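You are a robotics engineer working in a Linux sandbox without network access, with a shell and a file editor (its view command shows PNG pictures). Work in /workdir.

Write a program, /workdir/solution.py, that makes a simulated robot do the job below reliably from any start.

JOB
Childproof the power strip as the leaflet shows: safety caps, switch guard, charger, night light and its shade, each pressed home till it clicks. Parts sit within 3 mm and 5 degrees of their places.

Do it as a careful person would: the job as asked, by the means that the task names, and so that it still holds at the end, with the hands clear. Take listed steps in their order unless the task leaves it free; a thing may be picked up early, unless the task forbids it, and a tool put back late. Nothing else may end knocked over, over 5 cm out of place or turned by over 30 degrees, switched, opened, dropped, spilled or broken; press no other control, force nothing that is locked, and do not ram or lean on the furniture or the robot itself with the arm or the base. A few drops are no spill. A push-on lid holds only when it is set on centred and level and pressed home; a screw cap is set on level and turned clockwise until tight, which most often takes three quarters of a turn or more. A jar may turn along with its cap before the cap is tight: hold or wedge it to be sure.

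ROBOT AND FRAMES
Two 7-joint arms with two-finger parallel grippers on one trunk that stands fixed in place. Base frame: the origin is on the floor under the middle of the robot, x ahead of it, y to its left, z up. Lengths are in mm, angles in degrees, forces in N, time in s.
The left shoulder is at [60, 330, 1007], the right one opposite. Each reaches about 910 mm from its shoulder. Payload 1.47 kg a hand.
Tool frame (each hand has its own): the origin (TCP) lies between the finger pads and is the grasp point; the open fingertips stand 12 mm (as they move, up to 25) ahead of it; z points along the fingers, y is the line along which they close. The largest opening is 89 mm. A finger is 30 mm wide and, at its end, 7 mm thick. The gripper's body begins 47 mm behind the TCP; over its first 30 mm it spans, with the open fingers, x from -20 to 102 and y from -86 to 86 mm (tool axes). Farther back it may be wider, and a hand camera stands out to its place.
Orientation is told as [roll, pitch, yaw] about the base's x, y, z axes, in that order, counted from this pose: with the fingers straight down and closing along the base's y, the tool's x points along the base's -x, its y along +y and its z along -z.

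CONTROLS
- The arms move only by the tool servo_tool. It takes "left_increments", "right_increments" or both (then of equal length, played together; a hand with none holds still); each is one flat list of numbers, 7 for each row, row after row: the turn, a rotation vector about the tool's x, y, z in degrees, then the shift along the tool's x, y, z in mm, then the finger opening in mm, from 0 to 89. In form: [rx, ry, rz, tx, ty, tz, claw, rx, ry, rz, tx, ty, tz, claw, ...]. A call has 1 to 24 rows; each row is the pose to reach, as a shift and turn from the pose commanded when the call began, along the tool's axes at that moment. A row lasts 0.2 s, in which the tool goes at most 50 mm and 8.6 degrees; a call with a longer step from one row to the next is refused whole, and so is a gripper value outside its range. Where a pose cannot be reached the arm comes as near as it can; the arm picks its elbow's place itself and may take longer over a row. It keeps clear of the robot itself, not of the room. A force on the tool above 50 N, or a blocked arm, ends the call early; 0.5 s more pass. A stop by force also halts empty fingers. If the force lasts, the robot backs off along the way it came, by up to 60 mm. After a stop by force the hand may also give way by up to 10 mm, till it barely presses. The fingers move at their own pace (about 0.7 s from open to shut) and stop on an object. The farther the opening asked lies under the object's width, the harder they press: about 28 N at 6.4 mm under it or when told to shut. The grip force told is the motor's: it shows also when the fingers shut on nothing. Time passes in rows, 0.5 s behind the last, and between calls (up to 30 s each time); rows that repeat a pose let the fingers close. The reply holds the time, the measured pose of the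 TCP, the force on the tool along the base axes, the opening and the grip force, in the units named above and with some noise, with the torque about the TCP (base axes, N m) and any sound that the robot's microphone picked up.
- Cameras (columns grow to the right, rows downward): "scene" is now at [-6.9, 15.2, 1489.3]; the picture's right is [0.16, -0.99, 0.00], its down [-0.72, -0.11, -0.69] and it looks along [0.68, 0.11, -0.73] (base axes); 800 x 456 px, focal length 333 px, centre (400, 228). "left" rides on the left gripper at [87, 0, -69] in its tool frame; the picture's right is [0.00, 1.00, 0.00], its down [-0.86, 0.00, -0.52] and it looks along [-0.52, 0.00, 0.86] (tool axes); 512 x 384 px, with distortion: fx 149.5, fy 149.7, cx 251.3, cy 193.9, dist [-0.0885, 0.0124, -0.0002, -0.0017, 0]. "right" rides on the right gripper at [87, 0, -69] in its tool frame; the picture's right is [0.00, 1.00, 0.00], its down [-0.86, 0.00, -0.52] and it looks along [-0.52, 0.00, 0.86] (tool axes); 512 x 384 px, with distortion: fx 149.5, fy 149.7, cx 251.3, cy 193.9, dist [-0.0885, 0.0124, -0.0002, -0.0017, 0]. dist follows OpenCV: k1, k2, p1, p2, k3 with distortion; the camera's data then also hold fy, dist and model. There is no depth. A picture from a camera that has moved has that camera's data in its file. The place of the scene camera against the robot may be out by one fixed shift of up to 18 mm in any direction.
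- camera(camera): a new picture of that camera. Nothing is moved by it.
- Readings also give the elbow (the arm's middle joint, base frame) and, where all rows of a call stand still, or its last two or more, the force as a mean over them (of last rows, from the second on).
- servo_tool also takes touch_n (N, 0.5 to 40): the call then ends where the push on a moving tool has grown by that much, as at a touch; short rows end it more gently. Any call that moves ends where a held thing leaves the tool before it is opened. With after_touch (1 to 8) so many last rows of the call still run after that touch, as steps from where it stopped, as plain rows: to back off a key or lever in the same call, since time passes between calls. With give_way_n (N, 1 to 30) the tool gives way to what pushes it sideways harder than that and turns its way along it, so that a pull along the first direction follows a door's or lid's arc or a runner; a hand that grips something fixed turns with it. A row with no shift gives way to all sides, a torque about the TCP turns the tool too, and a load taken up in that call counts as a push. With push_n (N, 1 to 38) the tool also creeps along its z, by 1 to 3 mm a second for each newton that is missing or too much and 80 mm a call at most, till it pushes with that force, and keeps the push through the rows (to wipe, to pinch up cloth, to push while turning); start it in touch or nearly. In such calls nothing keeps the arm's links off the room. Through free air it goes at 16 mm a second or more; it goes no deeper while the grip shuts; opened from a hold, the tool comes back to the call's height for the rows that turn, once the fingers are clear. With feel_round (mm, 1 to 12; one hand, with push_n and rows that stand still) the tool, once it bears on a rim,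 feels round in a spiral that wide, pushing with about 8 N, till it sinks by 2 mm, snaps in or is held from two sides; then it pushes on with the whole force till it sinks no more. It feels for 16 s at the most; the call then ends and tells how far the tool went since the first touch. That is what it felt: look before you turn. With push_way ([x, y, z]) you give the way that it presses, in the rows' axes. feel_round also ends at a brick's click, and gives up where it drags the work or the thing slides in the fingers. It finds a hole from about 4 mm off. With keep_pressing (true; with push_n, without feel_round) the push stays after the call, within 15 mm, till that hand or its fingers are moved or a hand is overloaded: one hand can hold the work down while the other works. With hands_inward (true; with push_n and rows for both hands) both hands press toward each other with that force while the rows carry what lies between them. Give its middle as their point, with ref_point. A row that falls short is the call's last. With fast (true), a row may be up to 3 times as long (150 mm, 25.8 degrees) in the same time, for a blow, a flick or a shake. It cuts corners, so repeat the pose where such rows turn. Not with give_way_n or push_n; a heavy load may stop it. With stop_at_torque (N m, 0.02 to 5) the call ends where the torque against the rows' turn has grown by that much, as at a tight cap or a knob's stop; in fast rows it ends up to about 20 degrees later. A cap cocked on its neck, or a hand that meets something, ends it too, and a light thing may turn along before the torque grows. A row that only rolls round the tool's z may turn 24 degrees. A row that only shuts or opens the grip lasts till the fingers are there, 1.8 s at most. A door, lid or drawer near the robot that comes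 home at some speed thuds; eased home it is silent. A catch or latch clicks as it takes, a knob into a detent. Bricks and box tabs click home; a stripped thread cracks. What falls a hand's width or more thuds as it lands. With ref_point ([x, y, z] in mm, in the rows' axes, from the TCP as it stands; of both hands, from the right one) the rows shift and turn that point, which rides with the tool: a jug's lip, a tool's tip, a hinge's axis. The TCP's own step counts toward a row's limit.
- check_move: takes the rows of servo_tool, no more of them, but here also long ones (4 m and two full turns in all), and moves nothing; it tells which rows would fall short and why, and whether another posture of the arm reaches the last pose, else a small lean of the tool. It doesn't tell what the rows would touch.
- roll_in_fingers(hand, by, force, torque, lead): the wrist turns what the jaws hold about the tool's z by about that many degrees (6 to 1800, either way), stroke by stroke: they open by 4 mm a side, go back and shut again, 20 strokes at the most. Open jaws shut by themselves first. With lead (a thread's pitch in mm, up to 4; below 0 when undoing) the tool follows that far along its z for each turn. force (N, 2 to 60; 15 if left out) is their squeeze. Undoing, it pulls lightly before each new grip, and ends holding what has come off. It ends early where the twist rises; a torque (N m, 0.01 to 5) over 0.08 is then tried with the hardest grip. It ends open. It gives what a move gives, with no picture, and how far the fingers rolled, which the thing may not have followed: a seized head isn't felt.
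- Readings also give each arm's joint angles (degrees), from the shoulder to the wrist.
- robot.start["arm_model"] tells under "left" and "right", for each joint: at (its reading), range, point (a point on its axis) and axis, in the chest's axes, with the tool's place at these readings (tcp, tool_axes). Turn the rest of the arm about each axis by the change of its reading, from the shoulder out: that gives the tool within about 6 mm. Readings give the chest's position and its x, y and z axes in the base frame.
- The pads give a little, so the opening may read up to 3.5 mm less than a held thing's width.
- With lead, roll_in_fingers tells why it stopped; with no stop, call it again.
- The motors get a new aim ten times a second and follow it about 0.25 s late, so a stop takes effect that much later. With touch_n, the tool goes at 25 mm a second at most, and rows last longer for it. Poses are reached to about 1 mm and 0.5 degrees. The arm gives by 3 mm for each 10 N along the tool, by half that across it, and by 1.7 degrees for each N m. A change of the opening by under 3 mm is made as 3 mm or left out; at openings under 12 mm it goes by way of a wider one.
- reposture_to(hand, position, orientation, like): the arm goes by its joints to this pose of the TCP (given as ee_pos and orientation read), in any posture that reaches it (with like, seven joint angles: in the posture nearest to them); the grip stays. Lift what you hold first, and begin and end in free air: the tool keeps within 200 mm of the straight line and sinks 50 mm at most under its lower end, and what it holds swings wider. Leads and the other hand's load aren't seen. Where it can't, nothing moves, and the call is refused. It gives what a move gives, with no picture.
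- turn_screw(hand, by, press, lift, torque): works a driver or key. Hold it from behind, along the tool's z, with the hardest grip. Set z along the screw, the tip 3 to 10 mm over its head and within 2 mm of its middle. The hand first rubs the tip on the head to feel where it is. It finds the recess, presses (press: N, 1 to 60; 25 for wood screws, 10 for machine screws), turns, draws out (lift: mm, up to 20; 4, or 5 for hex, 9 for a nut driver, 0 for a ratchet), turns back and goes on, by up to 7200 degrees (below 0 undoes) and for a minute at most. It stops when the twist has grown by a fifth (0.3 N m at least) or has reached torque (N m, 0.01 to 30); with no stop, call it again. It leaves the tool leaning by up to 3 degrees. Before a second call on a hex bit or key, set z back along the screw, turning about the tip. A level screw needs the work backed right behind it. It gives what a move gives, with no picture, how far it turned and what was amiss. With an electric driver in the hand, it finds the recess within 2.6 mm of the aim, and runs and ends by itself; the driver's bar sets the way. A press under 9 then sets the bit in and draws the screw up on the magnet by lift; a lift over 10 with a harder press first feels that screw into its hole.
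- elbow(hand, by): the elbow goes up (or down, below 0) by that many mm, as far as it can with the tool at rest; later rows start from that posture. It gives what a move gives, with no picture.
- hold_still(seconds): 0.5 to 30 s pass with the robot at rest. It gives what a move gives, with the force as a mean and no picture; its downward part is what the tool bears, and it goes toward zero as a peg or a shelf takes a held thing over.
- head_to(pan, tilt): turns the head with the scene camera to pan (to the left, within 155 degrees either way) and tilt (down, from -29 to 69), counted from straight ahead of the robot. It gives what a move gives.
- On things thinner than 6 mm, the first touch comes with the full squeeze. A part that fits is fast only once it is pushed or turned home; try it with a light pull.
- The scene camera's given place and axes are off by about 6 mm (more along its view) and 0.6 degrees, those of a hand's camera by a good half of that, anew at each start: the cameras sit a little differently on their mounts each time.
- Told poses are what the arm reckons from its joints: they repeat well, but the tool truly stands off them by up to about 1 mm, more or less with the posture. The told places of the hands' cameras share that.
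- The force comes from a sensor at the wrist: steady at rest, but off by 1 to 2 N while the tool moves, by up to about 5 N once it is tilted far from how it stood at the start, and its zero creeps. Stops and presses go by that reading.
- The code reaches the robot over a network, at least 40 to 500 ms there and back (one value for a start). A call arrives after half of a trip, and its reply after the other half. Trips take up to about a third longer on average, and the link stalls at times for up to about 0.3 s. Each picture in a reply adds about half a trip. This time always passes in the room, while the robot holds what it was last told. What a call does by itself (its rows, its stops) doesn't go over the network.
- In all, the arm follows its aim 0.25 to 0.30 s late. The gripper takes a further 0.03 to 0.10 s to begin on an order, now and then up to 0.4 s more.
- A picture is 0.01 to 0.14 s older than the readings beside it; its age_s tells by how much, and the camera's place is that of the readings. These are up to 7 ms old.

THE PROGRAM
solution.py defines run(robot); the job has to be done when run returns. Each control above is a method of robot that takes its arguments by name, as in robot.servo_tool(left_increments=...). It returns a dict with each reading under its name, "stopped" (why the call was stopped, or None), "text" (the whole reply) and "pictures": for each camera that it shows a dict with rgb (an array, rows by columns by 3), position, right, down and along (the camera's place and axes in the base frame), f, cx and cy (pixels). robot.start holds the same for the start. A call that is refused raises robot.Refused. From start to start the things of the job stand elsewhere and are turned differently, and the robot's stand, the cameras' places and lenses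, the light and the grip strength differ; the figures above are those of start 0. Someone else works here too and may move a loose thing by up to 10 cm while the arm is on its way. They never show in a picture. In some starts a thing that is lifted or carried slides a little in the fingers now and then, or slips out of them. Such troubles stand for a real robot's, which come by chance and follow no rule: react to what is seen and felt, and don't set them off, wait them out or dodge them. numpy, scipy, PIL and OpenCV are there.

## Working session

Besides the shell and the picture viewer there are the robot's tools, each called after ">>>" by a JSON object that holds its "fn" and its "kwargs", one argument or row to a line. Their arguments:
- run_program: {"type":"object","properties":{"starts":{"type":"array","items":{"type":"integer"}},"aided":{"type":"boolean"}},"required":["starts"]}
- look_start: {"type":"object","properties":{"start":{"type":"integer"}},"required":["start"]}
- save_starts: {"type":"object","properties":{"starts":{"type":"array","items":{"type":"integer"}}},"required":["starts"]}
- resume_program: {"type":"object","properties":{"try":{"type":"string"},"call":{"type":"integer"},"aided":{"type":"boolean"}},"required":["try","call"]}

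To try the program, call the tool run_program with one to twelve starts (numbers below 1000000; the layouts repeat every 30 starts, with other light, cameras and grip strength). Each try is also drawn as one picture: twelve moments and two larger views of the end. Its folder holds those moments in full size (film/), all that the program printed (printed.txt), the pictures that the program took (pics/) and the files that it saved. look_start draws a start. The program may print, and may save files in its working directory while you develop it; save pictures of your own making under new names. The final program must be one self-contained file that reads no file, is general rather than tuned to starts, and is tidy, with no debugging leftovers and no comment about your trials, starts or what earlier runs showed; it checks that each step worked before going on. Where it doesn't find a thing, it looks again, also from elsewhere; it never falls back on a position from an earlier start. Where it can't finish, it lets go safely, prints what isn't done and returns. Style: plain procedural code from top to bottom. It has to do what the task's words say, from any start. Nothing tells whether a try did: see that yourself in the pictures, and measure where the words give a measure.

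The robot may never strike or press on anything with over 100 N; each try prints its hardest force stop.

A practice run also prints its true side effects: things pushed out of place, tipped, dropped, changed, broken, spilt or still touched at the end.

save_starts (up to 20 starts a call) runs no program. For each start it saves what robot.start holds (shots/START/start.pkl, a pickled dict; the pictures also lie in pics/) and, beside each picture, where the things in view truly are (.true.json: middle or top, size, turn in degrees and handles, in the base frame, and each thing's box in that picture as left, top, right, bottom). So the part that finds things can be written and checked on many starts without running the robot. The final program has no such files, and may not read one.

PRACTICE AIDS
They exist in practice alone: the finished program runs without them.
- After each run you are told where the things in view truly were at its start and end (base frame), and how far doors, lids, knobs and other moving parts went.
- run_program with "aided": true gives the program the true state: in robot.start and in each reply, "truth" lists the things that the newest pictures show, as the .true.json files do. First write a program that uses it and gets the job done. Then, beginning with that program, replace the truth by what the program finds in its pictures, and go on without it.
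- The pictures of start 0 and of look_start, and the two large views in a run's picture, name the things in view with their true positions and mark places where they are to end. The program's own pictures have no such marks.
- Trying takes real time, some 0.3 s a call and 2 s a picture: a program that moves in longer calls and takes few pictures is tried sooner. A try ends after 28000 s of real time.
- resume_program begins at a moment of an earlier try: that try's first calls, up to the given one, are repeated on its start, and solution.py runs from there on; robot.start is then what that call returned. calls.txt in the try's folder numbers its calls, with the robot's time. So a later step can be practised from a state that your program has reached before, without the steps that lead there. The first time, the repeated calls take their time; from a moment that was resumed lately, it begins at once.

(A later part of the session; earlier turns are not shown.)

```bash
cd /workdir/dev; sed -n 420,900p sol.py
```

```text
        (x, y), (w, h) = window(view, shape, T, 8)
        ids, drawn = paint(view, [(shape, T)], (x, y), (w, h))
        clear = view["clear"][y:y + h, x:x + w] > 0
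        maps = {material: image[y:y + h, x:x + w] for material, image in colours(view).items()}
        pixel_area, prongs = (norm(eye(view)[:3, 3] - T[:3, 3]) / view["focal"][0]) ** 2, np.zeros_like(clear)
        for number, (*_, index) in enumerate(drawn[1:], 1):
            (material, points, normal), covered = shape[index], (ids == number) & clear
            if points[:, 2].min() < 0:
                prongs, material = prongs | covered, "pin"
            elif normal is not None:
                own = MARK_WEIGHT.get(material, 1) * (maps[material][covered] / 50 - 1).sum()
                marks, keying, material = marks + own, keying + own * pixel_area, "metal"
            votes = maps[material][covered] / 50 - 1
            body, area = body + votes.sum(), area + (0.35 + 0.65 * abs(votes)).sum()
        if prongs.any():
            beside = clear & (cv2.dilate(paint(view, [(shape[:1], T)], (x, y), (w, h))[0], np.ones((3, 3))) == 0)
            near, far = (cv2.dilate(np.uint8(prongs), np.ones((size, size))) > 0 for size in (5, 13))
            usual = maps["pin"][beside & far & ~near]
            if len(usual):
                keying += (maps["pin"][prongs & beside] - usual.mean() - 15).sum() / 50 * pixel_area
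    return body + marks, body / area, keying


# ------------------------------------------------------ the table's layout

def match(layers, z, step, angles, allowed=None):
    """The best place on the level z for a flat pattern.

    Layers are (plan view, patches); patches are (outline, weight), later ones on top.
    """
    half = int(max(np.abs(points[:, :2]).max() for _, patches in layers for points, _ in patches) * 1.42 / step)
    best = (-np.inf, None)
    for angle in angles:
        score = 0
        for plan, patches in layers:
            kernel = np.zeros((2 * half + 1, 2 * half + 1), np.float32)
            for points, weight in patches:
                corners = carry(turn(z=angle), points)[:, :2] / step + half
                cv2.fillConvexPoly(kernel, (corners * 16).astype(np.int32), weight, shift=4)
            score = score + cv2.filter2D(plan, -1, kernel / np.abs(kernel).sum(), borderType=cv2.BORDER_CONSTANT)
        score = np.where(True if allowed is None else allowed, score / len(layers), -1)
        row, column = np.unravel_index(score.argmax(), score.shape)
        if score.max() > best[0]:
            best = score.max(), shift(AREA[0][0] + column * step, AREA[1][0] + row * step, z) @ turn(z=angle)
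    return best


def find_strip(views):
    z = W["table"] + STRIP_HEIGHT
    plates = [(outline(176, 130, 0, 0, x=26), -1)] + [(points, 1) for _, points, _ in STRIP[1:7]]
    body = [(outline(276, 180, 30, 0), 1), (outline(236, 140, 14, 0), -0.5)]
    return match([(plan_view(views, "plate", z, 4), plates), (plan_view(views, "wood", z, 4), body)],
                 z, 4, range(0, 360, 5))


def balance(name, views):
    """Take a camera's white from the outlets' plates."""
    spots = carry(W["strip"], [(x + a, y + b, 0) for x, y in OUTLETS for a in (-14, 14) for b in (-12, 0, 12)])
    tints = []
    for view in views:
        pixels = project(view, spots)
        rgb = sample(view["rgb"], pixels)[sample(view["clear"], pixels, cv2.INTER_NEAREST) > 0]
        tints += list(rgb / (rgb[:, 1:2] + 1e-3))
        view.pop("maps", None)
    W["white"][name] = np.median(tints, 0)


def calibrate(views):
    """Find the strip's pose and how the cameras really sit from the outlets' edges."""
    names = sorted({view["name"] for view in views})
    strip, values = W["strip"], np.zeros(6 + 6 * len(names))
    give = [20, 20, 0, 0, 0, 10] + [4, 4, 4, 0.5, 0.5, 0.5] * len(names)

    def unpack(v):
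        W["strip"] = strip @ nudge(v)
        for index, name in enumerate(names, 1):
            W["mount"][name] = nudge(v[6 * index:])

    def errors(v):
        unpack(v)
        return np.concatenate([edge_errors(view, e, W["strip"]) for view, e in zip(views, edges)])

    edges = []
    for view in views:
        alone = fit([view], STRIP, strip, (8, 8, 8, 0, 0, 4), reaches=(7, 4, 2))[0]
        edges.append(find_edges(view, STRIP, alone, 2))
    for scale in (5, 1, 0.4):
        values = settle(errors, values, give, scale)
    return (np.abs(errors(values)) < 0.7).mean()


def find_boards(views):
    z, boards = W["table"] + BOARD_HEIGHT, []
    rim = [(outline(292, 232, 28, 0), -1), (outline(260, 200, 12, 0), 1), (outline(228, 168, 0, 0), 0)]
    holes = [(outline(240, 180, 0, 0), -0.03)] + [(outline(22, 22, 11, 0, x, y), 1) for x, y in HOLES]
    layers = [(plan_view(views, "pale", z, 4), rim), (plan_view(views, "spot", z, 4), holes)]
    places = table_points(4, z)
    for _ in range(2):
        allowed = np.all([norm(places - T[:3, 3], axis=2) > 165 for T in boards + [W["strip"]]], 0)
        score, T = match(layers, z, 4, range(0, 360, 3), allowed)
        near = sorted(views, key=lambda view: norm(eye(view)[:3, 3] - T[:3, 3]))[:5]
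        if score > 0.3:
            boards.append(fit(near, BOARD, T, (8, 8, 0, 0, 0, 3), reaches=(4, 2, 2))[0])
    return boards


def find_bin(views):
    z = W["table"] + BIN_HEIGHT
    inside = [(outline(260, 280, 50, 0), -1), (outline(210, 230, 30, 0), 0.5)]
    rim = [(outline(210, 230, 30, 0), 1), (outline(180, 200, 15, 0), 0), (outline(110, 130, 0, 0), -0.7)]
    score, T = match([(plan_view(views, "metal", z, 5), inside), (plan_view(views, "neutral", z, 5), rim)],
                     z, 5, range(0, 180, 5))
    near = sorted(views, key=lambda view: norm(eye(view)[:3, 3] - T[:3, 3]))[:4]
    fits = [fit(near, BIN, T @ turn(z=a), (20, 20, 0, 0, 0, 8), reaches=(12, 8, 4, 2)) for a in (0, 90)]
    return dict(bin=(BIN_ROOM, max(fits, key=lambda found: found[1])[0])) if score > 0.3 else {}


def find_leaflet(views):
    foot = [(outline(50, 480, 0, 0), -1), (outline(25, 420, 0, 0, x=12.5), 1)]
    score, T = match([(plan_view(views, "neutral", W["table"] + 2, 5), foot)], W["table"], 5, range(-60, 61, 2))
    return dict(leaflet=(LEAFLET, T)) if score > 0.5 else {}


def find_top(views):
    """Where there is table, as a map like the relief."""
    wood = np.uint8(plan_view(views, "top", W["table"], 2) > 0.3)
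    _, pieces, sizes, _ = cv2.connectedComponentsWithStats(cv2.morphologyEx(wood, cv2.MORPH_OPEN, np.ones((17, 17))))
    box = cv2.boxPoints(cv2.minAreaRect(cv2.findNonZero(np.uint8((pieces > 0) & (sizes[pieces, 4] > 5000)))))
    return cv2.fillConvexPoly(np.zeros_like(wood), box.astype(np.int32), 1)


def cells(points):
    return (points[..., :2] - [AREA[0][0], AREA[1][0]]) / 2


def relief(parts=()):
    """A height map of the table with its furniture and the given parts."""
    heights = np.full(table_points(2, 0).shape[:2], W["table"], np.float32)
    things = [(STRIP, W["strip"])] * (W["strip"] is not None) + [(BOARD, T) for T in W["boards"]]
    things += W["others"].values()
    things += [(PARTS[part["kind"]]["shape"], part["pose"]) for part in parts]
    patches = [carry(T, points) for shape, T in things for _, points, normal in shape if normal is None]
    for points in sorted(patches, key=lambda points: points[:, 2].max()):
        hull = cv2.convexHull((cells(points) * 16).astype(np.int32))
        cv2.fillConvexPoly(heights, hull, float(points[:, 2].max()), shift=4)
    return heights


def height_at(heights, points):
    column, row = np.moveaxis(cells(np.asarray(points)).round().astype(int), -1, 0)
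    return heights[np.clip(row, 0, len(heights) - 1), np.clip(column, 0, heights.shape[1] - 1)]

# ----------------------------------------------------------- finding parts

def patch_of_table(centre, half, step, z):
    x, y = np.meshgrid(*[np.arange(c - half, c + half + 0.1, step) for c in centre[:2]])
    return np.stack([x, y, np.full(x.shape, float(z))], -1)


def backdrop(view):
    """For each pixel, the point of the table or its furniture that would show there."""
    if "backdrop" not in view:
        camera, (fx, fy), (cx, cy) = eye(view), view["focal"], view["centre"]
        pixels = np.dstack(np.meshgrid(np.arange(0.5, 512, 2), np.arange(0.5, 384, 2)))
        flat = cv2.undistortPoints(pixels.reshape(-1, 1, 2), np.array([[fx, 0, cx], [0, fy, cy], [0, 0, 1]]),
                                   np.array(view["dist"], float)).reshape(pixels.shape)
        rays = np.dstack([flat, np.ones(flat.shape[:2])]) @ camera[:3, :3].T
        rays /= np.maximum(-rays[..., 2:], 0.05)
        hits = camera[:3, 3] + rays * (camera[2, 3] - W["table"])
        for z in W["table"] + np.array([13, BOARD_HEIGHT, 36, STRIP_HEIGHT, 60, BIN_HEIGHT, 110, 150, 190]):
            points = camera[:3, 3] + rays * max(camera[2, 3] - z, 0)
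            hits = np.where(height_at(W["ground"], points)[..., None] > z - 0.5, points, hits)
        view["backdrop"] = hits.astype(np.float32)
    return view["backdrop"]


def full_size(mask):
    return cv2.dilate(cv2.resize(np.uint8(mask), (512, 384), interpolation=cv2.INTER_NEAREST), np.ones((3, 3))) > 0


def telling_colours(view):
    """A view's colour maps, in which the furniture and the fitted parts don't count for a loose part."""
    hits, maps = backdrop(view), dict(colours(view))
    rise = height_at(W["ground"], hits) - W["table"]
    x, y, z = np.moveaxis(carry(inv(W["strip"]), hits), -1, 0)
    strip = (abs(x) < 120) & (abs(y) < 72)
    foreign = full_size(~strip & (rise > 1) & (abs(rise - BOARD_HEIGHT) > 0.5) | (height_at(W["top"], hits) == 0))
    for material in ("white", "black", "dark", "pin", "orange", "yellow", "lamp"):
        doubtful = foreign if material in ("orange", "yellow", "lamp") else foreign | full_size(strip)
        maps[material] = np.where(doubtful, np.minimum(maps[material], 50), maps[material])
    fitted = [(shown(part["kind"], part["pose"]), part["pose"]) for part in W["parts"] if part["seat"] is not None]
    plates, taken = (cv2.dilate(paint(view, things, (0, 0), (512, 384))[0], np.ones((5, 5)))
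                     for things in ([(STRIP[1:-1], W["strip"])], [(STRIP[-1:], W["strip"])] + fitted))
    top = full_size((abs(x) < 112) & (abs(y) < 64) & (z > -1)) & (taken == 0) & (view["clear"] > 0)
    bare = top & (plates == 0)
    if bare.sum() > 300:
        green = cv2.GaussianBlur(view["rgb"][..., 1], (0, 0), 0.7)
        green /= np.median(green[bare]) + 1
        maps["white"][bare] = np.minimum(colours(view)["white"][bare], 100 * ramp(green[bare], 1.3, 1.8))
        for number in np.unique(plates[top & ~bare]):
            plate = top & (plates == number)
            maps["white"][plate] = maps["white"][plate] * (1 + ramp(green[plate] / np.median(green[plate]), 1.12, 1.3))
        for material in ("black", "dark"):
            maps[material] = np.maximum(maps[material], np.uint8(100 * top * ramp(green, 0.8, 0.5)))
    return maps


def focus(view, point=None):
    """A view for finding loose parts, without the pixels where something hides the point."""
    hits, clear = backdrop(view), view["clear"]
    if point is not None:
        level, towards = height_at(W["ground"], point), (eye(view)[:3, 3] - point)[:2]
        in_front = (hits[..., 2] > level + 5) & ((hits - point)[..., :2] @ towards > 10 * norm(towards))
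        clear = clear & ~full_size(in_front)
    if "telling" not in view:
        view["telling"] = telling_colours(view)
    return dict(view, maps=view["telling"], clear=clear, level=hits[..., 2] - 1)


def resting(kind, rest, yaw, spot, level):
    """The pose of a part whose middle is over a spot and which lies on a level."""
    T = turn(z=yaw) @ turn(*rest)
    return shift(*(spot[:2] - middle(kind, T)[:2]), level - lowest(kind, T)) @ T


def guesses(views, kind, point):
    """Poses in which a part might rest about a point, each moved onto the part's colour."""
    part, found = PARTS[kind], []
    levels = np.unique(height_at(W["ground"], patch_of_table(point, 12, 12, 0)))
    levels = [z for z in levels if z < W["table"] + 50] or [W["strip"][2, 3]]
    options = [(rest, level) for rest in part["rests"] for level in levels]
    if part["pins"]:
        options += [((0, 0), level - part["pins"]) for level in levels if level > W["table"]]
    for rest, level in options:
        z = middle(kind, resting(kind, rest, 0, point, level))[2]
        spots = patch_of_table(point, 60, 2, z)
        votes = cv2.GaussianBlur(evidence(views, part["colour"], spots), (0, 0), 5)[15:-15, 15:-15]
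        spot = spots[15:-15, 15:-15].reshape(-1, 3)[votes.argmax()]
        found += [resting(kind, rest, yaw, spot, level)
                  for yaw in range(0, part["symmetry"] if rest[0] % 180 == rest[1] == 0 else 360, 15)]
    return found


def apart(kind, A, B):
    """How far two poses of a part are turned from each other, in degrees."""
    if kind == "shade":
        return tilt(inv(A) @ B)
    return min(norm(rotvec(inv(A) @ B @ turn(z=a))) for a in range(0, 360, PARTS[kind]["symmetry"]))


def spun(kind, T, spin, rests):
    """A pose spun about the part's middle, and eased into one of the resting poses if that is like it."""
    centre = middle(kind, T)
    T = shift(*(centre - middle(kind, T @ spin))) @ T @ spin
    rest = min(rests, key=lambda P: apart(kind, P, T) + 4 * abs(middle(kind, P)[2] - centre[2]), default=T)
    return shift(*(centre - middle(kind, rest))[:2]) @ rest if apart(kind, rest, T) < 20 else T


def recognise(views, kind, poses):
    """The best of these poses once fitted: (pose, quality up to 1, the lead of its marks over its rivals')."""
    def refine(T, leaning=False):
        T, share = fit(views, shown(kind, T), T, (8, 8, 8, 12, 12, 10) if leaning else (8, 8, 0.5, 0, 0, 10))
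        total, fraction, keying = likeness(views, kind, T)
        return dict(pose=T, share=share, fraction=fraction, leaning=leaning, keying=keying + 300 * share,
                    score=total + 0.2 * abs(total) * (share - 1))

    def ranked(fits):
        return sorted(fits, key=lambda found: -found["score"])

    chosen, fits = [], []
    for T in sorted(poses, key=lambda T: -likeness(views, kind, T)[0]):
        if all(apart(kind, T, other) > 25 or abs(T[2, 3] - other[2, 3]) > 8 for other in chosen):
            chosen.append(T)
            fits = ranked(fits + [refine(T)])
            if len(fits) >= (14 if fits[0]["share"] > 0.7 else 30):
                break
    if fits[0]["share"] < 0.8:
        leaning = ranked(refine(found["pose"], True) for found in fits[:len(fits) // 3 + 1])
        if leaning[0]["share"] > fits[0]["share"] + 0.15:
            fits = ranked(leaning + fits)
    best = fits[0]
    rests = [] if best["leaning"] else poses
    fits += [refine(spun(kind, best["pose"], spin, rests), best["leaning"]) for spin in PARTS[kind]["spins"]]
    fits = [found for found in fits if found["fraction"] > best["fraction"] - 0.15 and found["share"] > best["share"] - 0.3]
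    keyed = max(fits, key=lambda found: found["keying"])
    alike = [found for found in fits if apart(kind, keyed["pose"], found["pose"]) < 45]
    rivals = [found["keying"] for found in fits if apart(kind, keyed["pose"], found["pose"]) >= 45]
    best = ranked(alike)[0]
    return best["pose"], min(best["share"], best["fraction"]), keyed["keying"] - max(rivals, default=-np.inf)


def nearest(views, point, count):
    """The views nearest to a point that show it."""
    seeing = [view for view in views if sample(view["clear"], project(view, point[None]), cv2.INTER_NEAREST)[0]]
    return sorted(seeing, key=lambda view: norm(eye(view)[:3, 3] - point))[:count]


def find_parts(views, kind, count, allowed=True):
    """The likeliest parts of a kind that these views show and that aren't known yet."""
    points, votes, wide = table_points(4, 0), -1, [focus(view) for view in views]
    ground = height_at(W["ground"], points)
    for rise in (6, 19):
        points[..., 2] = ground + rise
        votes = np.maximum(votes, cv2.GaussianBlur(evidence(wide, PARTS[kind]["colour"], points), (0, 0), 2))
    votes -= np.interp(cv2.GaussianBlur(votes, (0, 0), 10), [-1, -0.4, 0, 1], [-0.25, 0, 0, 1])
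    votes[(ground > W["table"] + 60) | (height_at(W["top"], points) == 0) | ~np.array(allowed)] = -1
    for part in W["parts"]:
        votes[norm((points - middle(part["kind"], part["pose"]))[..., :2], axis=2) < 28] = -1
    found = []
    while len(found) < count + 6 and votes.max() > 0.05 and sum(part["quality"] > 1 for part in found) < count:
        point, vote = points.reshape(-1, 3)[votes.argmax()], votes.max()
        votes[norm((points - point)[..., :2], axis=2) < 32] = -1
        near = [focus(view, point) for view in nearest(views, point, 4)]
        if near:
            T, quality, _ = recognise(near, kind, guesses(near, kind, point))
            found.append(dict(kind=kind, pose=T, quality=quality + vote / 2, seat=None, failed=[], rounds=0))
    parts = []
    for part in sorted(found, key=lambda part: -part["quality"]):
        if part["quality"] > 0.25 and all(norm(part["pose"][:3, 3] - p["pose"][:3, 3]) > 25 for p in parts + W["parts"]):
            parts.append(part)
    return parts[:count]

# ---------------------------------------------------------------- the arms

SHOULDER = dict(left=np.array([60.0, 330, 1007]), right=np.array([60.0, -330, 1007]))
UPPER_ARM, FOREARM, WRIST = np.array([[52.5, 0, 293], [-77.5, 0, 342.5], [-76, 0, 246.8]])
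JOINT_RANGE = np.array([[-175, -116, -175, -3, -175, -95, -175], [175, 118, 175, 181, 175, 178, 175]])
JOINT_SIGNS = dict(left=np.array([-1, 1, -1, 1, -1, 1, -1]), right=np.ones(7))
FLANGE = np.diag([-1.0, -1, 1])


def swings(axis, radians):
    """Rotation matrices about y (axis 1) or z (axis 2)."""
    a, b = (axis + 1) % 3, (axis + 2) % 3
    R = np.tile(np.eye(3), (len(radians), 1, 1))
    R[:, a, a] = R[:, b, b] = np.cos(radians)
    R[:, b, a], R[:, a, b] = np.sin(radians), -np.sin(radians)
    return R


def arm_shape(hand, joints):
    """Elbows, wrists and tool poses for rows of joint angles."""
    turns = [swings(2 - i % 2, q) for i, q in enumerate(np.radians(joints * JOINT_SIGNS[hand]).T)]
    frames = list(itertools.accumulate(turns, np.matmul))
    elbows = SHOULDER[hand] + frames[2] @ UPPER_ARM
    wrists = elbows + frames[3] @ FOREARM
    tools = np.tile(np.eye(4), (len(joints), 1, 1))
    tools[:, :3, :3], tools[:, :3, 3] = frames[6] @ FLANGE, wrists + frames[5] @ WRIST
    return elbows, wrists, tools


def postures(hand, T):
    """Rows of joint angles that put the tool at a pose, for a range of the last joint's angles."""
    q7 = np.radians(np.arange(-165, 166, 3.0))
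    hand_axes = T[:3, :3] @ FLANGE @ swings(2, -q7)
    to_wrist = T[:3, 3] - hand_axes @ WRIST - SHOULDER[hand]
    span = norm(to_wrist, axis=1)
    bend = (span ** 2 - UPPER_ARM @ UPPER_ARM - FOREARM @ FOREARM) / (2 * norm(UPPER_ARM) * norm(FOREARM))
    q4 = np.arccos(bend.clip(-1, 1)) + np.arctan(UPPER_ARM[0] / UPPER_ARM[2]) - np.arctan(FOREARM[0] / FOREARM[2])
    chord = UPPER_ARM + swings(1, q4) @ FOREARM
    slant, ahead = np.arctan2(chord[:, 0], chord[:, 2]), to_wrist / span[:, None]
    side = (ahead * hand_axes[:, :, 1]).sum(1, keepdims=True)
    across = hand_axes[:, :, 1] - side * ahead
    swivel = -side / np.tan(q4 - slant)[:, None] / (norm(across, axis=1, keepdims=True) + 1e-9)
    across /= norm(across, axis=1, keepdims=True) + 1e-9
    valid, found = (abs(bend) < 1) & (abs(swivel[:, 0]) <= 1), [np.zeros((0, 7))]
    for way in (1, -1) if valid.any() else ():
        out = swivel * across + way * np.sqrt(1 - swivel.clip(-1, 1) ** 2) * np.cross(ahead, across)
        upper = np.stack([out, np.cross(ahead, out), ahead], -1) @ swings(1, -slant)
        rest = np.swapaxes(upper @ swings(1, q4), 1, 2) @ hand_axes
        q5, q6 = np.arctan2(-rest[:, 0, 1], rest[:, 1, 1]), np.arctan2(-rest[:, 2, 0], rest[:, 2, 2])
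        for s in (1, -1):
            q1, q3 = np.arctan2(s * upper[:, 1, 2], s * upper[:, 0, 2]), np.arctan2(s * upper[:, 2, 1], -s * upper[:, 2, 0])
            found.append(np.c_[q1, s * np.arccos(upper[:, 2, 2].clip(-1, 1)), q3, q4, q5, q6, q7][valid])
    joints = np.degrees(np.vstack(found)) * JOINT_SIGNS[hand]
    return joints[((joints > JOINT_RANGE[0] + 8) & (joints < JOINT_RANGE[1] - 8)).all(1)]


def arm_is_clear(elbows, wrists, sink=0):
    points = np.array([wrists, (2 * wrists + elbows) / 3, elbows])
    return (points[..., 2] - sink > height_at(W["bulk"], points) + 85).all(0)


def posture(hand, T, near=None, sink=0):
    """The easiest posture for a tool pose that is to sink so far: (its awkwardness, joint angles) or (inf, None)."""
    joints = postures(hand, T)
    if not len(joints):
        return np.inf, None
    elbows, wrists, _ = arm_shape(hand, joints)
    easy = SHOULDER[hand] + [0, 150 * np.sign(SHOULDER[hand][1]), 260]
    costs = norm(elbows - easy, axis=1) / 100 + ((joints / [90, 200, 90, 1e3, 110, 200, 140]) ** 2).sum(1)
    if near is not None:
        costs += abs(joints - near).max(1) / 100
    costs[~arm_is_clear(elbows, wrists, sink)] = np.inf
    return costs.min(), joints[costs.argmin()] if costs.min() < np.inf else None


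def outward(hand, point):
    way = (point - SHOULDER[hand]) * [1, 1, 0]
    return way / norm(way)


@functools.cache
def gripper_points(opening):
    points = []
    for box in gripper_boxes(opening) + [((-45, 45), (-45, 45), (-290, -190))]:
        spacing = 6 if box[2][0] > -50 else 14 if box[2][0] > -150 else 30
        points += itertools.product(*[np.linspace(a, b, int((b - a) / spacing) + 2) for a, b in box])
    return np.array(points)


def clearance(heights, tools, points):
    """How high above a relief the lowest of the tool's points is, for each of its poses."""
    placed = points @ np.swapaxes(tools[..., :3, :3], -1, -2) + tools[..., None, :3, 3]
    return (placed[..., 2] - height_at(heights, placed)).min(-1)


def widened(heights, by):
    return cv2.dilate(heights, cv2.getStructuringElement(cv2.MORPH_ELLIPSE, (by + 1, by + 1)))


# ------------------------------------------------------------------ moving

def reading(hand, name):
    return np.array(W["readings"][f"{hand}_{name}"], float)


def tool_pose(hand):
    T = shift(*reading(hand, "ee_pos"))
    T[:3, :3] = Rotation.from_euler("xyz", reading(hand, "orientation"), degrees=True).as_matrix()
    return T @ DOWN


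def held_pose():
    return tool_pose(W["held"]["hand"]) @ inv(W["held"]["grasp"])


def holding(hand):
    return reading(hand, "grip_width") > 3


def take_note(hand, reply, aim):
    """Keep a reply's readings. True if the move ran to its end."""
    W["readings"].update(reply)
    W["clicks"] += "snap" in str(reply.get("heard"))
    W["aim"][hand] = tool_pose(hand) if reply["stopped"] else aim
    if W["held"] and not holding(W["held"]["hand"]):
        W["held"].setdefault("lost_at", held_pose()[:3, 3])
    return not reply["stopped"]


def move(hand, T, step=40.0, **options):
    """Servo the tool straight to a pose. True if nothing stopped it."""
    way = inv(W["aim"][hand]) @ T
    full = np.r_[rotvec(way), way[:3, 3]]
    count = int(max(norm(full[:3]) / 8, norm(full[3:]) / step)) + 1
    rows = [np.r_[full * (i + 1) / count, W["opening"][hand]] for i in range(min(count, 24))]
    reply = W["robot"].servo_tool(**{f"{hand}_increments": np.ravel(rows).tolist()}, **options)
    finished = take_note(hand, reply, W["aim"][hand] @ shift(*rows[-1][3:6]) @ turn(*rows[-1][:3]))
    return move(hand, T, step, **options) if finished and count > 24 else finished


def glide(hand, T):
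    """Move through free air, once more if the move is cut short."""
    return move(hand, T) or move(hand, T)


def grip(hand, opening):
    if opening != W["opening"][hand]:
        W["opening"][hand] = float(opening)
        glide(hand, W["aim"][hand])


def raised(T, height):
    return shift(z=height) @ T


def swing_is_clear(hand, start, end):
    """Whether the hand, what it holds and the arm keep off the table's things between two postures."""
    elbows, wrists, tools = arm_shape(hand, np.linspace(start, end, 25))
    points = gripper_points(round(float(reading(hand, "grip_width"))))
```

```bash
cd /workdir/dev; sed -n 900,1290p sol.py
```

```text
    points = gripper_points(round(float(reading(hand, "grip_width"))))
    if W["held"]:
        shape = PARTS[W["held"]["kind"]]["shape"]
        points = np.vstack([points] + [carry(inv(W["held"]["grasp"]), patch[1]) for patch in shape])
    room = clearance(widened(relief(W["parts"]), 8), tools, points)
    return room.min() > min(20, room[0] - 2, room[-1] - 2) and arm_is_clear(elbows, wrists)[3:-3].all()


def repose(hand, T, joints):
    angles = Rotation.from_matrix((T @ DOWN)[:3, :3]).as_euler("xyz", degrees=True)
    reply = W["robot"].reposture_to(hand=hand, position=T[:3, 3].tolist(), orientation=angles.tolist(), like=joints.tolist())
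    return take_note(hand, reply, T)


def hop(hand, T, joints):
    """Go to a pose by the joints: at once if the robot finds the way, else in short hops."""
    now = reading(hand, "joint angles")
    for count in (1, int(abs(joints - now).max() / 30) + 2):
        path = np.linspace(now, joints, count + 1)[1:]
        try:
            return all(repose(hand, *stop) for stop in zip([*arm_shape(hand, path)[2][:-1], T], path))
        except W["robot"].Refused:
            continue
    return False


def swing(hand, T, sink=0, rises=(0, 50, 110)):
    """Go to a pose by the joints, rising at either end as far as is needed. False if there is no clear way."""
    def lifted(pose, height):
        stretch = ramp(norm((carry(pose, (0, 0, -WRIST[2])) - SHOULDER[hand])[:2]), 350, 480)
        return shift(*(-0.3 * stretch * height * outward(hand, pose[:3, 3]))) @ raised(pose, height)

    now = reading(hand, "joint angles")
    for before, after in sorted(itertools.product(rises, (0, 50, 110)), key=sum):
        first, last = lifted(W["aim"][hand], before), lifted(T, after)
        risen = postures(hand, first) if before else now[None]
        end = posture(hand, last, now, sink + after)[1]
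        if len(risen) and end is not None and swing_is_clear(hand, risen[norm(risen - now, axis=1).argmin()], end):
            if before:
                return glide(hand, first) and swing(hand, T, sink, rises[:-1])
            return hop(hand, last, end) and (not after or glide(hand, T))
    return False


def rest_pose(hand):
    """Beside the table for an empty hand, and over it for one that holds a part."""
    x, y, z = (560, 330, 940) if W["held"] and W["held"]["hand"] == hand else (330, 520, 1000)
    return shift(x, y * np.sign(SHOULDER[hand][1]), z) @ turn(z=180) @ DOWN


def park(hand):
    if norm(W["aim"][hand] - rest_pose(hand)) > 1 and not swing(hand, rest_pose(hand)):
        glide(hand, shift(*(-60 * outward(hand, W["aim"][hand][:3, 3]))) @ raised(W["aim"][hand], 100))
        swing(hand, rest_pose(hand))


def travel(hand, T, height=0):
    """Take a hand to a height over a pose, with the other one out of the way. True if it got there."""
    T = raised(T, height)
    park(HANDS[1 - HANDS.index(hand)])
    arrived = swing(hand, T, height)
    if not (arrived or "lost_at" in (W["held"] or {})) and posture(hand, T, sink=height)[0] < np.inf:
        park(hand)
        swing(hand, T, height)
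    return norm(tool_pose(hand)[:3, 3] - T[:3, 3]) < 5


def lower(hand, T, force=4, step=2.5):
    """Move down to a pose gently, ending at a touch. Returns how far above it the tool is."""
    move(hand, T, step, touch_n=force)
    return tool_pose(hand)[2, 3] - T[2, 3]


def lift(hand, height):
    """Raise a hand gently. False if what it holds is stuck."""
    T = raised(W["aim"][hand], height)
    return any(move(hand, T, step=3, touch_n=9) for _ in range(2))


def feel_in(hand, radius, force):
    """Feel round for the way in and push down."""
    way = W["aim"][hand][:3, :3].T @ [0, 0, -1]
    reply = W["robot"].servo_tool(**{f"{hand}_increments": [0, 0, 0, 0, 0, 0, W["opening"][hand]] * 15},
                                  push_n=force, push_way=way.tolist(), feel_round=radius)
    take_note(hand, reply, None)
    W["aim"][hand] = tool_pose(hand)


def press(hand, zero, limit, floor):
    """Push straight down, yielding sideways, until a click, a force or a height is reached; then ease off."""
    clicks, force = W["clicks"], reading(hand, "force") - zero
    for _ in range(25):
        if W["clicks"] > clicks or force[2] > limit - 1.5 or tool_pose(hand)[2, 3] < floor:
            break
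        depth = np.clip((limit - force[2]) / 2.5, 1, 3)
        aside = np.clip(0.25 * force, -2, 2) - 0.2 * depth * outward(hand, W["aim"][hand][:3, 3]) * (force[2] > 3)
        if not move(hand, shift(aside[0], aside[1], -depth) @ W["aim"][hand]):
            break
        force = reading(hand, "force") - zero
    deepest = tool_pose(hand)
    move(hand, deepest, step=8)
    return deepest[2, 3]

# ---------------------------------------------------------------- planning
# A place is a pose that a part has or may be given. A grasp is the tool's pose
# in the part's frame: the pads lie on two of its sides, pitched by some angle.

@functools.cache
def grasp_sets(kind):
    """The grasps of a part, in sets of one orientation."""
    (w, d, h), sets = PARTS[kind]["size"], []
    for spin, pitch in itertools.product(range(0, 360, 30 if kind == "shade" else 90), range(-90, 91, 15)):
        width, length = (w, d) if spin % 180 else (d, w)
        flat = 7 if kind == "shade" else length / 2 - 4
        face = np.array(list(itertools.product(np.arange(-flat, flat + 0.1), [0], np.arange(1, h - 0.9, 0.5))))
        found = []
        for x, low in itertools.product(range(-20, 21, 4), [-6, -2, 2, 4] + list(range(7, h - 4, 4))):
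            tip = shift(x, 0, low + 15 * abs(np.sin(np.radians(pitch)))) @ turn(y=pitch) @ DOWN
            on_pad = carry(inv(tip), face)
            covered = (abs(on_pad[:, 0]) < 15) & (on_pad[:, 2] < 0) & (on_pad[:, 2] > -35)
            if covered.sum() > 70:
                askew = abs(face[covered, 0].mean()) + 0.5 * abs(on_pad[covered, 0].mean())
                found.append((300 / covered.sum() + askew / (2 if kind == "shade" else 8),
                              turn(z=spin) @ tip @ shift(z=-tip_reach(width))))
        costs, poses = zip(*sorted(found, key=lambda entry: entry[0]))
        sets.append(dict(pitch=abs(pitch), width=width, costs=np.array(costs), poses=np.array(poses)))
    return sets


def place_at(pose, heights, drop=0, steepest=90, **more):
    """A part may be let go up to drop above the place, from a grasp pitched by steepest at the most."""
    return dict(pose=pose, heights=heights, drop=drop, steepest=steepest, costs={}, **more)


def surroundings(part):
    """The relief without a part: as it is, and with its things a little and well widened."""
    heights = relief([other for other in W["parts"] if other is not part])
    return heights, widened(heights, 2), widened(heights, 6)


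def jaw_points(width, gap):
    """The gripper round a part, opened by a gap, its fingertips as far out as when they shut."""
    return gripper_points(width + gap) + [0, 0, tip_reach(width) - tip_reach(width + gap)]


def hold_costs(place, hand, grasps):
    """How hard it is for a hand to hold a part at a place, for each grasp of a set; inf where it can't."""
    tools = place["pose"] @ grasps["poses"]
    lean, out = 180 - tilt(tools[0]), outward(hand, tools[0, :3, 3])
    if lean > 72 or abs(tools[0, 2, 1]) > 0.4 or grasps["pitch"] > place["steepest"]:
        return np.inf
    for spare in (35, 15, 5, -5, -15):
        strain = posture(hand, shift(*(spare * out)) @ raised(tools[0], 25), sink=25)[0]
        if strain < np.inf:
            break
    else:
        return np.inf
    _, tight, loose = place["heights"]
    lack = np.maximum(1.4 - clearance(tight, tools, jaw_points(grasps["width"], 7)), 0)
    crowded = clearance(loose, tools, jaw_points(grasps["width"], 12)) + lack < 1
    costs = 0.15 * strain + (lean / 45) ** 2 + (35 - spare) / 40 + 0.4 * lack + crowded
    costs += (grasps["pitch"] / place["steepest"]) ** 2 * (2 if "seat" in place else 0.5)
    beyond = (tools[:, :3, 3] - tools[0, :3, 3]) @ out + 5 > spare
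    return np.where(beyond | (lack > place["drop"]), np.inf, costs)


def transfer(kind, start, target):
    """The best way for one hand to take a part from one place to another."""
    best = dict(cost=np.inf)
    for (index, grasps), hand in itertools.product(enumerate(grasp_sets(kind)), HANDS):
        costs = grasps["costs"]
        for place in (start, target):
            if costs.min() >= best["cost"]:
                break
            if (hand, index) not in place["costs"]:
                place["costs"][hand, index] = hold_costs(place, hand, grasps)
            costs = costs + place["costs"][hand, index]
        if costs.min() < best["cost"]:
            best = dict(cost=costs.min(), hand=hand, grasp=grasps["poses"][costs.argmin()], width=grasps["width"],
                        start=start, target=target, key=(hand, index))
    return best


def transfers(kind, start, targets):
    ways = [transfer(kind, start, target) for target in targets]
    return sorted((way for way in ways if way["cost"] < np.inf), key=lambda way: way["cost"])


def free_holes(heights):
    """The boards' holes that nothing lies over: (the board's number, the hole's pose)."""
    holes = [(index, board @ shift(x, y)) for index, board in enumerate(W["boards"]) for x, y in HOLES]
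    return [(index, T) for index, T in holes if height_at(heights, patch_of_table(T[:3, 3], 24, 4, 0)).max() < T[2, 3] + 1]


def stands(heights, lean=0):
    """Places for an upright part over the free holes, or for the shade leaning on its rim."""
    tipped = shift(z=DOME[0][0] * np.sin(np.radians(lean))) @ turn(x=lean)
    return [place_at(T @ turn(z=yaw) @ tipped, heights, drop=5, board=index)
            for index, T in free_holes(heights[0]) for yaw in range(0, 360, 30)]


def plan(part, goals):
    """The next transfer on a part's easiest way to one of its goals on the strip, or None."""
    kind, heights = part["kind"], surroundings(part)
    start = place_at(part["pose"], heights)
    start["costs"].update({key: np.inf for key in part["failed"]})
    seats = [goal @ turn(z=yaw) for goal in goals for yaw in range(0, 360, max(PARTS[kind]["symmetry"], 30))]
    ends = [place_at(W["strip"] @ seat, heights, steepest=35, seat=seat) for seat in seats]
    direct = part["sure"] and (kind != "shade" or tilt(part["pose"]) < 15)
    ways = transfers(kind, start, ends)[:1] if direct else []
    if not ways or ways[0]["cost"] > 6:
        onward = ((way, transfers(kind, way["target"], ends)) for way in transfers(kind, start, stands(heights)))
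        ways += itertools.islice((dict(way, cost=0.6 * (way["cost"] + rest[0]["cost"]) + 2) for way, rest in onward if rest), 6)
    ways = [way for way in ways if way["cost"] < 10]
    for lean in (20, 35) if kind == "shade" and tilt(part["pose"]) > 50 else ():
        ways = ways or transfers(kind, start, stands(heights, lean))  # it falls onto its rim when let go
    return min(ways, key=lambda way: way["cost"], default=None)


def refuge():
    """The easiest place over a hole for the part that is held, or None."""
    held = W["held"]
    grasps = dict(pitch=0, width=held["width"], poses=held["grasp"][None])
    options = [(np.min(hold_costs(place, held["hand"], grasps)), place) for place in stands(surroundings(None))]
    return min((option for option in options if option[0] < np.inf), key=lambda option: option[0], default=(0, None))[1]


@functools.cache
def surface(kind):
    """Points all over a part's outside."""
    points = []
    for _, corners, normal in PARTS[kind]["shape"]:
        if normal is None:
            a, b, c = corners[ConvexHull(corners).simplices].transpose(1, 0, 2)
            points += [a + (b - a) * i / 12 + (c - a) * j / 12 for i in range(13) for j in range(13 - i)]
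    points = np.vstack(points)
    return points[np.unique((points / 1.5).round(), axis=0, return_index=True)[1]]


def pinches(part, heights, roll):
    """Rough grips on a part that no pad can lie flat on, the firmest first: (cost, hand, tool pose, width)."""
    cloud, centre, found = carry(part["pose"], surface(part["kind"])), middle(part["kind"], part["pose"]), []
    level_axis = part["pose"][:3, abs(part["pose"][2, :2]).argmin()]
    yaws = np.degrees(np.arctan2(level_axis[1], level_axis[0])) + np.arange(0, 360, 15)
    for yaw, pitch in itertools.product(yaws, range(-60, 61, 5 if roll else 15)):
        aim = turn(z=yaw) @ turn(x=roll) @ turn(y=pitch) @ DOWN
        spots = {hand: centre + 5 * outward(hand, centre) - 22 * aim[:3, 2] + [0, 0, 25] for hand in HANDS}
        hands = [hand for hand in HANDS if posture(hand, shift(*spots[hand]) @ aim)[0] < np.inf]
        grips = []
        for offset in range(-18, 19, 2 if roll else 6) if hands else ():
            for depth in range(10, -15, -2):
                tips = shift(*(centre + turn(z=yaw)[:3, :3] @ (offset, 0, -depth))) @ aim
                x, y, z = local = carry(inv(tips), cloud).T
                passed, gripped = y[(abs(x) < 17) & (z < 2)], local.T[(abs(x) < 15) & (z < 0) & (z > -35)]
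                if len(gripped) <= 10:
                    break
                width = round(np.ptp(passed))
                T = tips @ shift(0, (passed.max() + passed.min()) / 2, -tip_reach(width))
                slack = width - np.ptp(gripped[:, 1])
                if slack < 4 and clearance(heights[0 if roll else 1], T, jaw_points(width, 9)) > 1.2:
                    ends = [gripped[s * gripped[:, 1] > (s * gripped[:, 1]).max() - 0.8] for s in (1, -1)]
                    skew = norm((ends[0].mean(0) - ends[1].mean(0))[::2]) / width
                    cost = 6 * skew + abs(slack) + 3 / min(map(len, ends)) ** 0.5 + (pitch / 50) ** 2
                    grips.append((cost, T, width))
                    break
        for cost, T, width in sorted(grips, key=lambda entry: entry[0])[:2]:
            found += [(cost, hand, T, width) for hand in hands]
    return sorted(found, key=lambda entry: entry[0])


def free_spots(kind, hand, heights):
    """Two spots within easy reach to lay a part on: the bare table, or holes for the shade, which would roll."""
    holes = [T[:3, 3] - [0, 0, 3] for _, T in free_holes(heights) if kind == "shade"]
    if holes:
        return sorted(holes, key=lambda spot: abs(norm((spot - SHOULDER[hand])[:2]) - 500))[:2]
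    room = 2 * cv2.distanceTransform(np.uint8((heights < W["table"] + 1) & (W["top"] > 0)), cv2.DIST_L2, 3)
    points = table_points(2, W["table"])
    inland = 2 * cv2.distanceTransform(np.pad(W["top"], 1), cv2.DIST_L2, 3)[1:-1, 1:-1]
    merit = np.minimum(room, 70) + np.minimum(inland, 140) / 5 - abs(norm((points - SHOULDER[hand])[..., :2], axis=2) - 500) / 8
    first = points.reshape(-1, 3)[merit.argmax()]
    merit[norm(points - first, axis=2) < 80] = -np.inf
    return first, points.reshape(-1, 3)[merit.argmax()]


def bed(part, hand, grasp, width, spots, heights):
    """How to lay a held part down, on its side if it is upside down, its top towards the shoulder: (cost, pose)."""
    kind, best, inverted = part["kind"], (np.inf, None), tilt(part["pose"]) > 110
    for roll in range(-90, 91, 15) if inverted else (0,):
        rolled = turn(*(roll * (part["pose"] @ grasp)[:3, 1])) @ part["pose"]
        lean = 180 - tilt(rolled @ grasp)
        awkward = inverted * abs(tilt(rolled) - 90) / 8 + (lean / 45) ** 2
        for spot, yaw in itertools.product(spots, range(0, 360, 30)) if lean < 65 else ():
            T = turn(z=yaw) @ rolled
            cost = awkward + 3 * T[:3, 2] @ outward(hand, spot)
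            if cost < best[0]:
                T = shift(*(spot - middle(kind, T))[:2], spot[2] - lowest(kind, T)) @ T
                lack = max(1.5 - clearance(heights, T @ grasp, jaw_points(width, 12)), 0)
                cost += lack / 3 + 0.15 * posture(hand, raised(T @ grasp, 25), sink=25)[0] if lack < 8 else np.inf
                best = min(best, (cost, raised(T, lack)), key=lambda entry: entry[0])
    return best


def plan_shunt(part):
    """A transfer that takes a part out of an awkward spot or pose, by a grip that hasn't failed yet; or None."""
    heights, failed, ways = surroundings(part), [key for key in part["failed"] if len(key) == 3], []
    spots = {hand: free_spots(part["kind"], hand, heights[0]) for hand in HANDS}
    for roll in (0, 20, -20):
        for cost, hand, T, width in pinches(part, heights, roll):
            if ways and (cost > ways[0]["firmness"] + 1.2 or len(ways) == 60):
                break
            over = shift(*(5 * outward(hand, T[:3, 3]))) @ raised(T, 20)
            if all(abs(T[:3, 1] @ axis) < 0.99 for axis in failed) and posture(hand, over, sink=20)[0] < np.inf:
                grasp = inv(part["pose"]) @ T
                awkward, pose = bed(part, hand, grasp, width, spots[hand], heights[2])
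                if pose is not None:
                    ways.append(dict(cost=2 * cost + awkward, firmness=cost, hand=hand, grasp=grasp, width=width,
                                     start=place_at(part["pose"], heights), target=place_at(pose, heights, rough=True),
                                     key=tuple(T[:3, 1])))
        if ways:
            return min(ways, key=lambda way: way["cost"])
    return None

# ----------------------------------------------------------------- looking

COUNTS = dict(guard=1, shade=1, light=1, charger=1, cap=4)


def take_view(hand):
    picture = W["robot"].camera(camera=hand)["pictures"][hand]
    return make_view(hand, picture, tool_pose(hand), float(reading(hand, "grip_width")))


def update_relief():
    W["ground"] = relief()
    W["bulk"] = widened(W["ground"], 50)
    for part in W["parts"]:
        if part["seat"] is not None:
            part["pose"] = W["strip"] @ part["seat"]


def aimed(hand, point, lean, spin, across, up):
    """A turn of the tool, and the line of sight on which its camera then has a point."""
    out = outward(hand, point)
    T = turn(z=np.degrees(np.arctan2(out[1], out[0]))) @ turn(y=-lean) @ turn(z=spin) @ DOWN
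    return T, (T @ turn(y=up - 31) @ turn(x=across))[:3, 2]


def look(part, earlier):
    """A close view of a part: of its marks, and from a side that the earlier views lack. None if there is no way."""
    point, marked = middle(part["kind"], part["pose"]), part["pose"][:3, :3] @ PARTS[part["kind"]]["shape"][1][2]
    heights = np.maximum(widened(relief(W["parts"]), 8), W["ground"] + 25)
    hiding, options = surroundings(part)[0], []
    lines = [(point - eye(view)[:3, 3]) / norm(point - eye(view)[:3, 3]) for view in earlier]
    seen = max([0.0] + [-line @ marked for line in lines])
    for hand, *angles in itertools.product(HANDS, (0, 20, 45), range(60, 301, 60), (-33, 0, 33), (-3, 15, 35)):
        T, sight = aimed(hand, point, *angles)
        ranges, slant = np.arange(135, 256, 15), np.degrees(np.arccos(-sight[2]))
        tools = np.array([shift(*(point - r * sight - carry(T, CAMERA))) @ T for r in ranges])
        clear = np.flatnonzero(clearance(heights, tools, gripper_points(89)) > 20) if slant < 62 else []
        if len(clear):
            tool, path = tools[clear[0]], point - np.outer(np.arange(6, 120, 4), sight)
            cost = ranges[clear[0]] / 60 + abs(slant - (42 if earlier else 25)) / 20
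            cost += 3 * (height_at(hiding, path) > path[:, 2]).any() + sum(3 * ramp(sight @ line, 0.5, 1) for line in lines)
            cost += norm(tool[:3, 3] - W["aim"][hand][:3, 3]) / 500 - 4 * max(min(-sight @ marked, 0.8) - seen, 0)
            options.append((cost + 0.2 * posture(hand, tool)[0], hand, tool))
    for cost, hand, T in sorted(options, key=lambda option: option[0])[:4]:
        if cost < np.inf:
            grip(hand, 89)
            if travel(hand, T):
                return take_view(hand)
    return None


def sweep(spots, height):
    """Wide views from over spots (x, y, lean) on each hand's side of the table."""
    views = []
    for hand in HANDS:
        grip(hand, 89)
        for x, y, lean in spots:
            T = turn(y=-lean) @ turn(z=180) @ DOWN
            T[:3, 3] = np.array([x, y * np.sign(SHOULDER[hand][1]), height]) - carry(T, CAMERA)
            if posture(hand, T)[0] < np.inf and travel(hand, T):
                views.append(take_view(hand))
    return views


def view_strip():
    """Views of the strip by each hand, with the camera on several sides of it."""
    views, point = [], carry(W["strip"], (26, 0, 0))
    for hand in HANDS:
        for lean, spin in ((20, 180), (10, 90), (0, 10), (10, 270)):
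```

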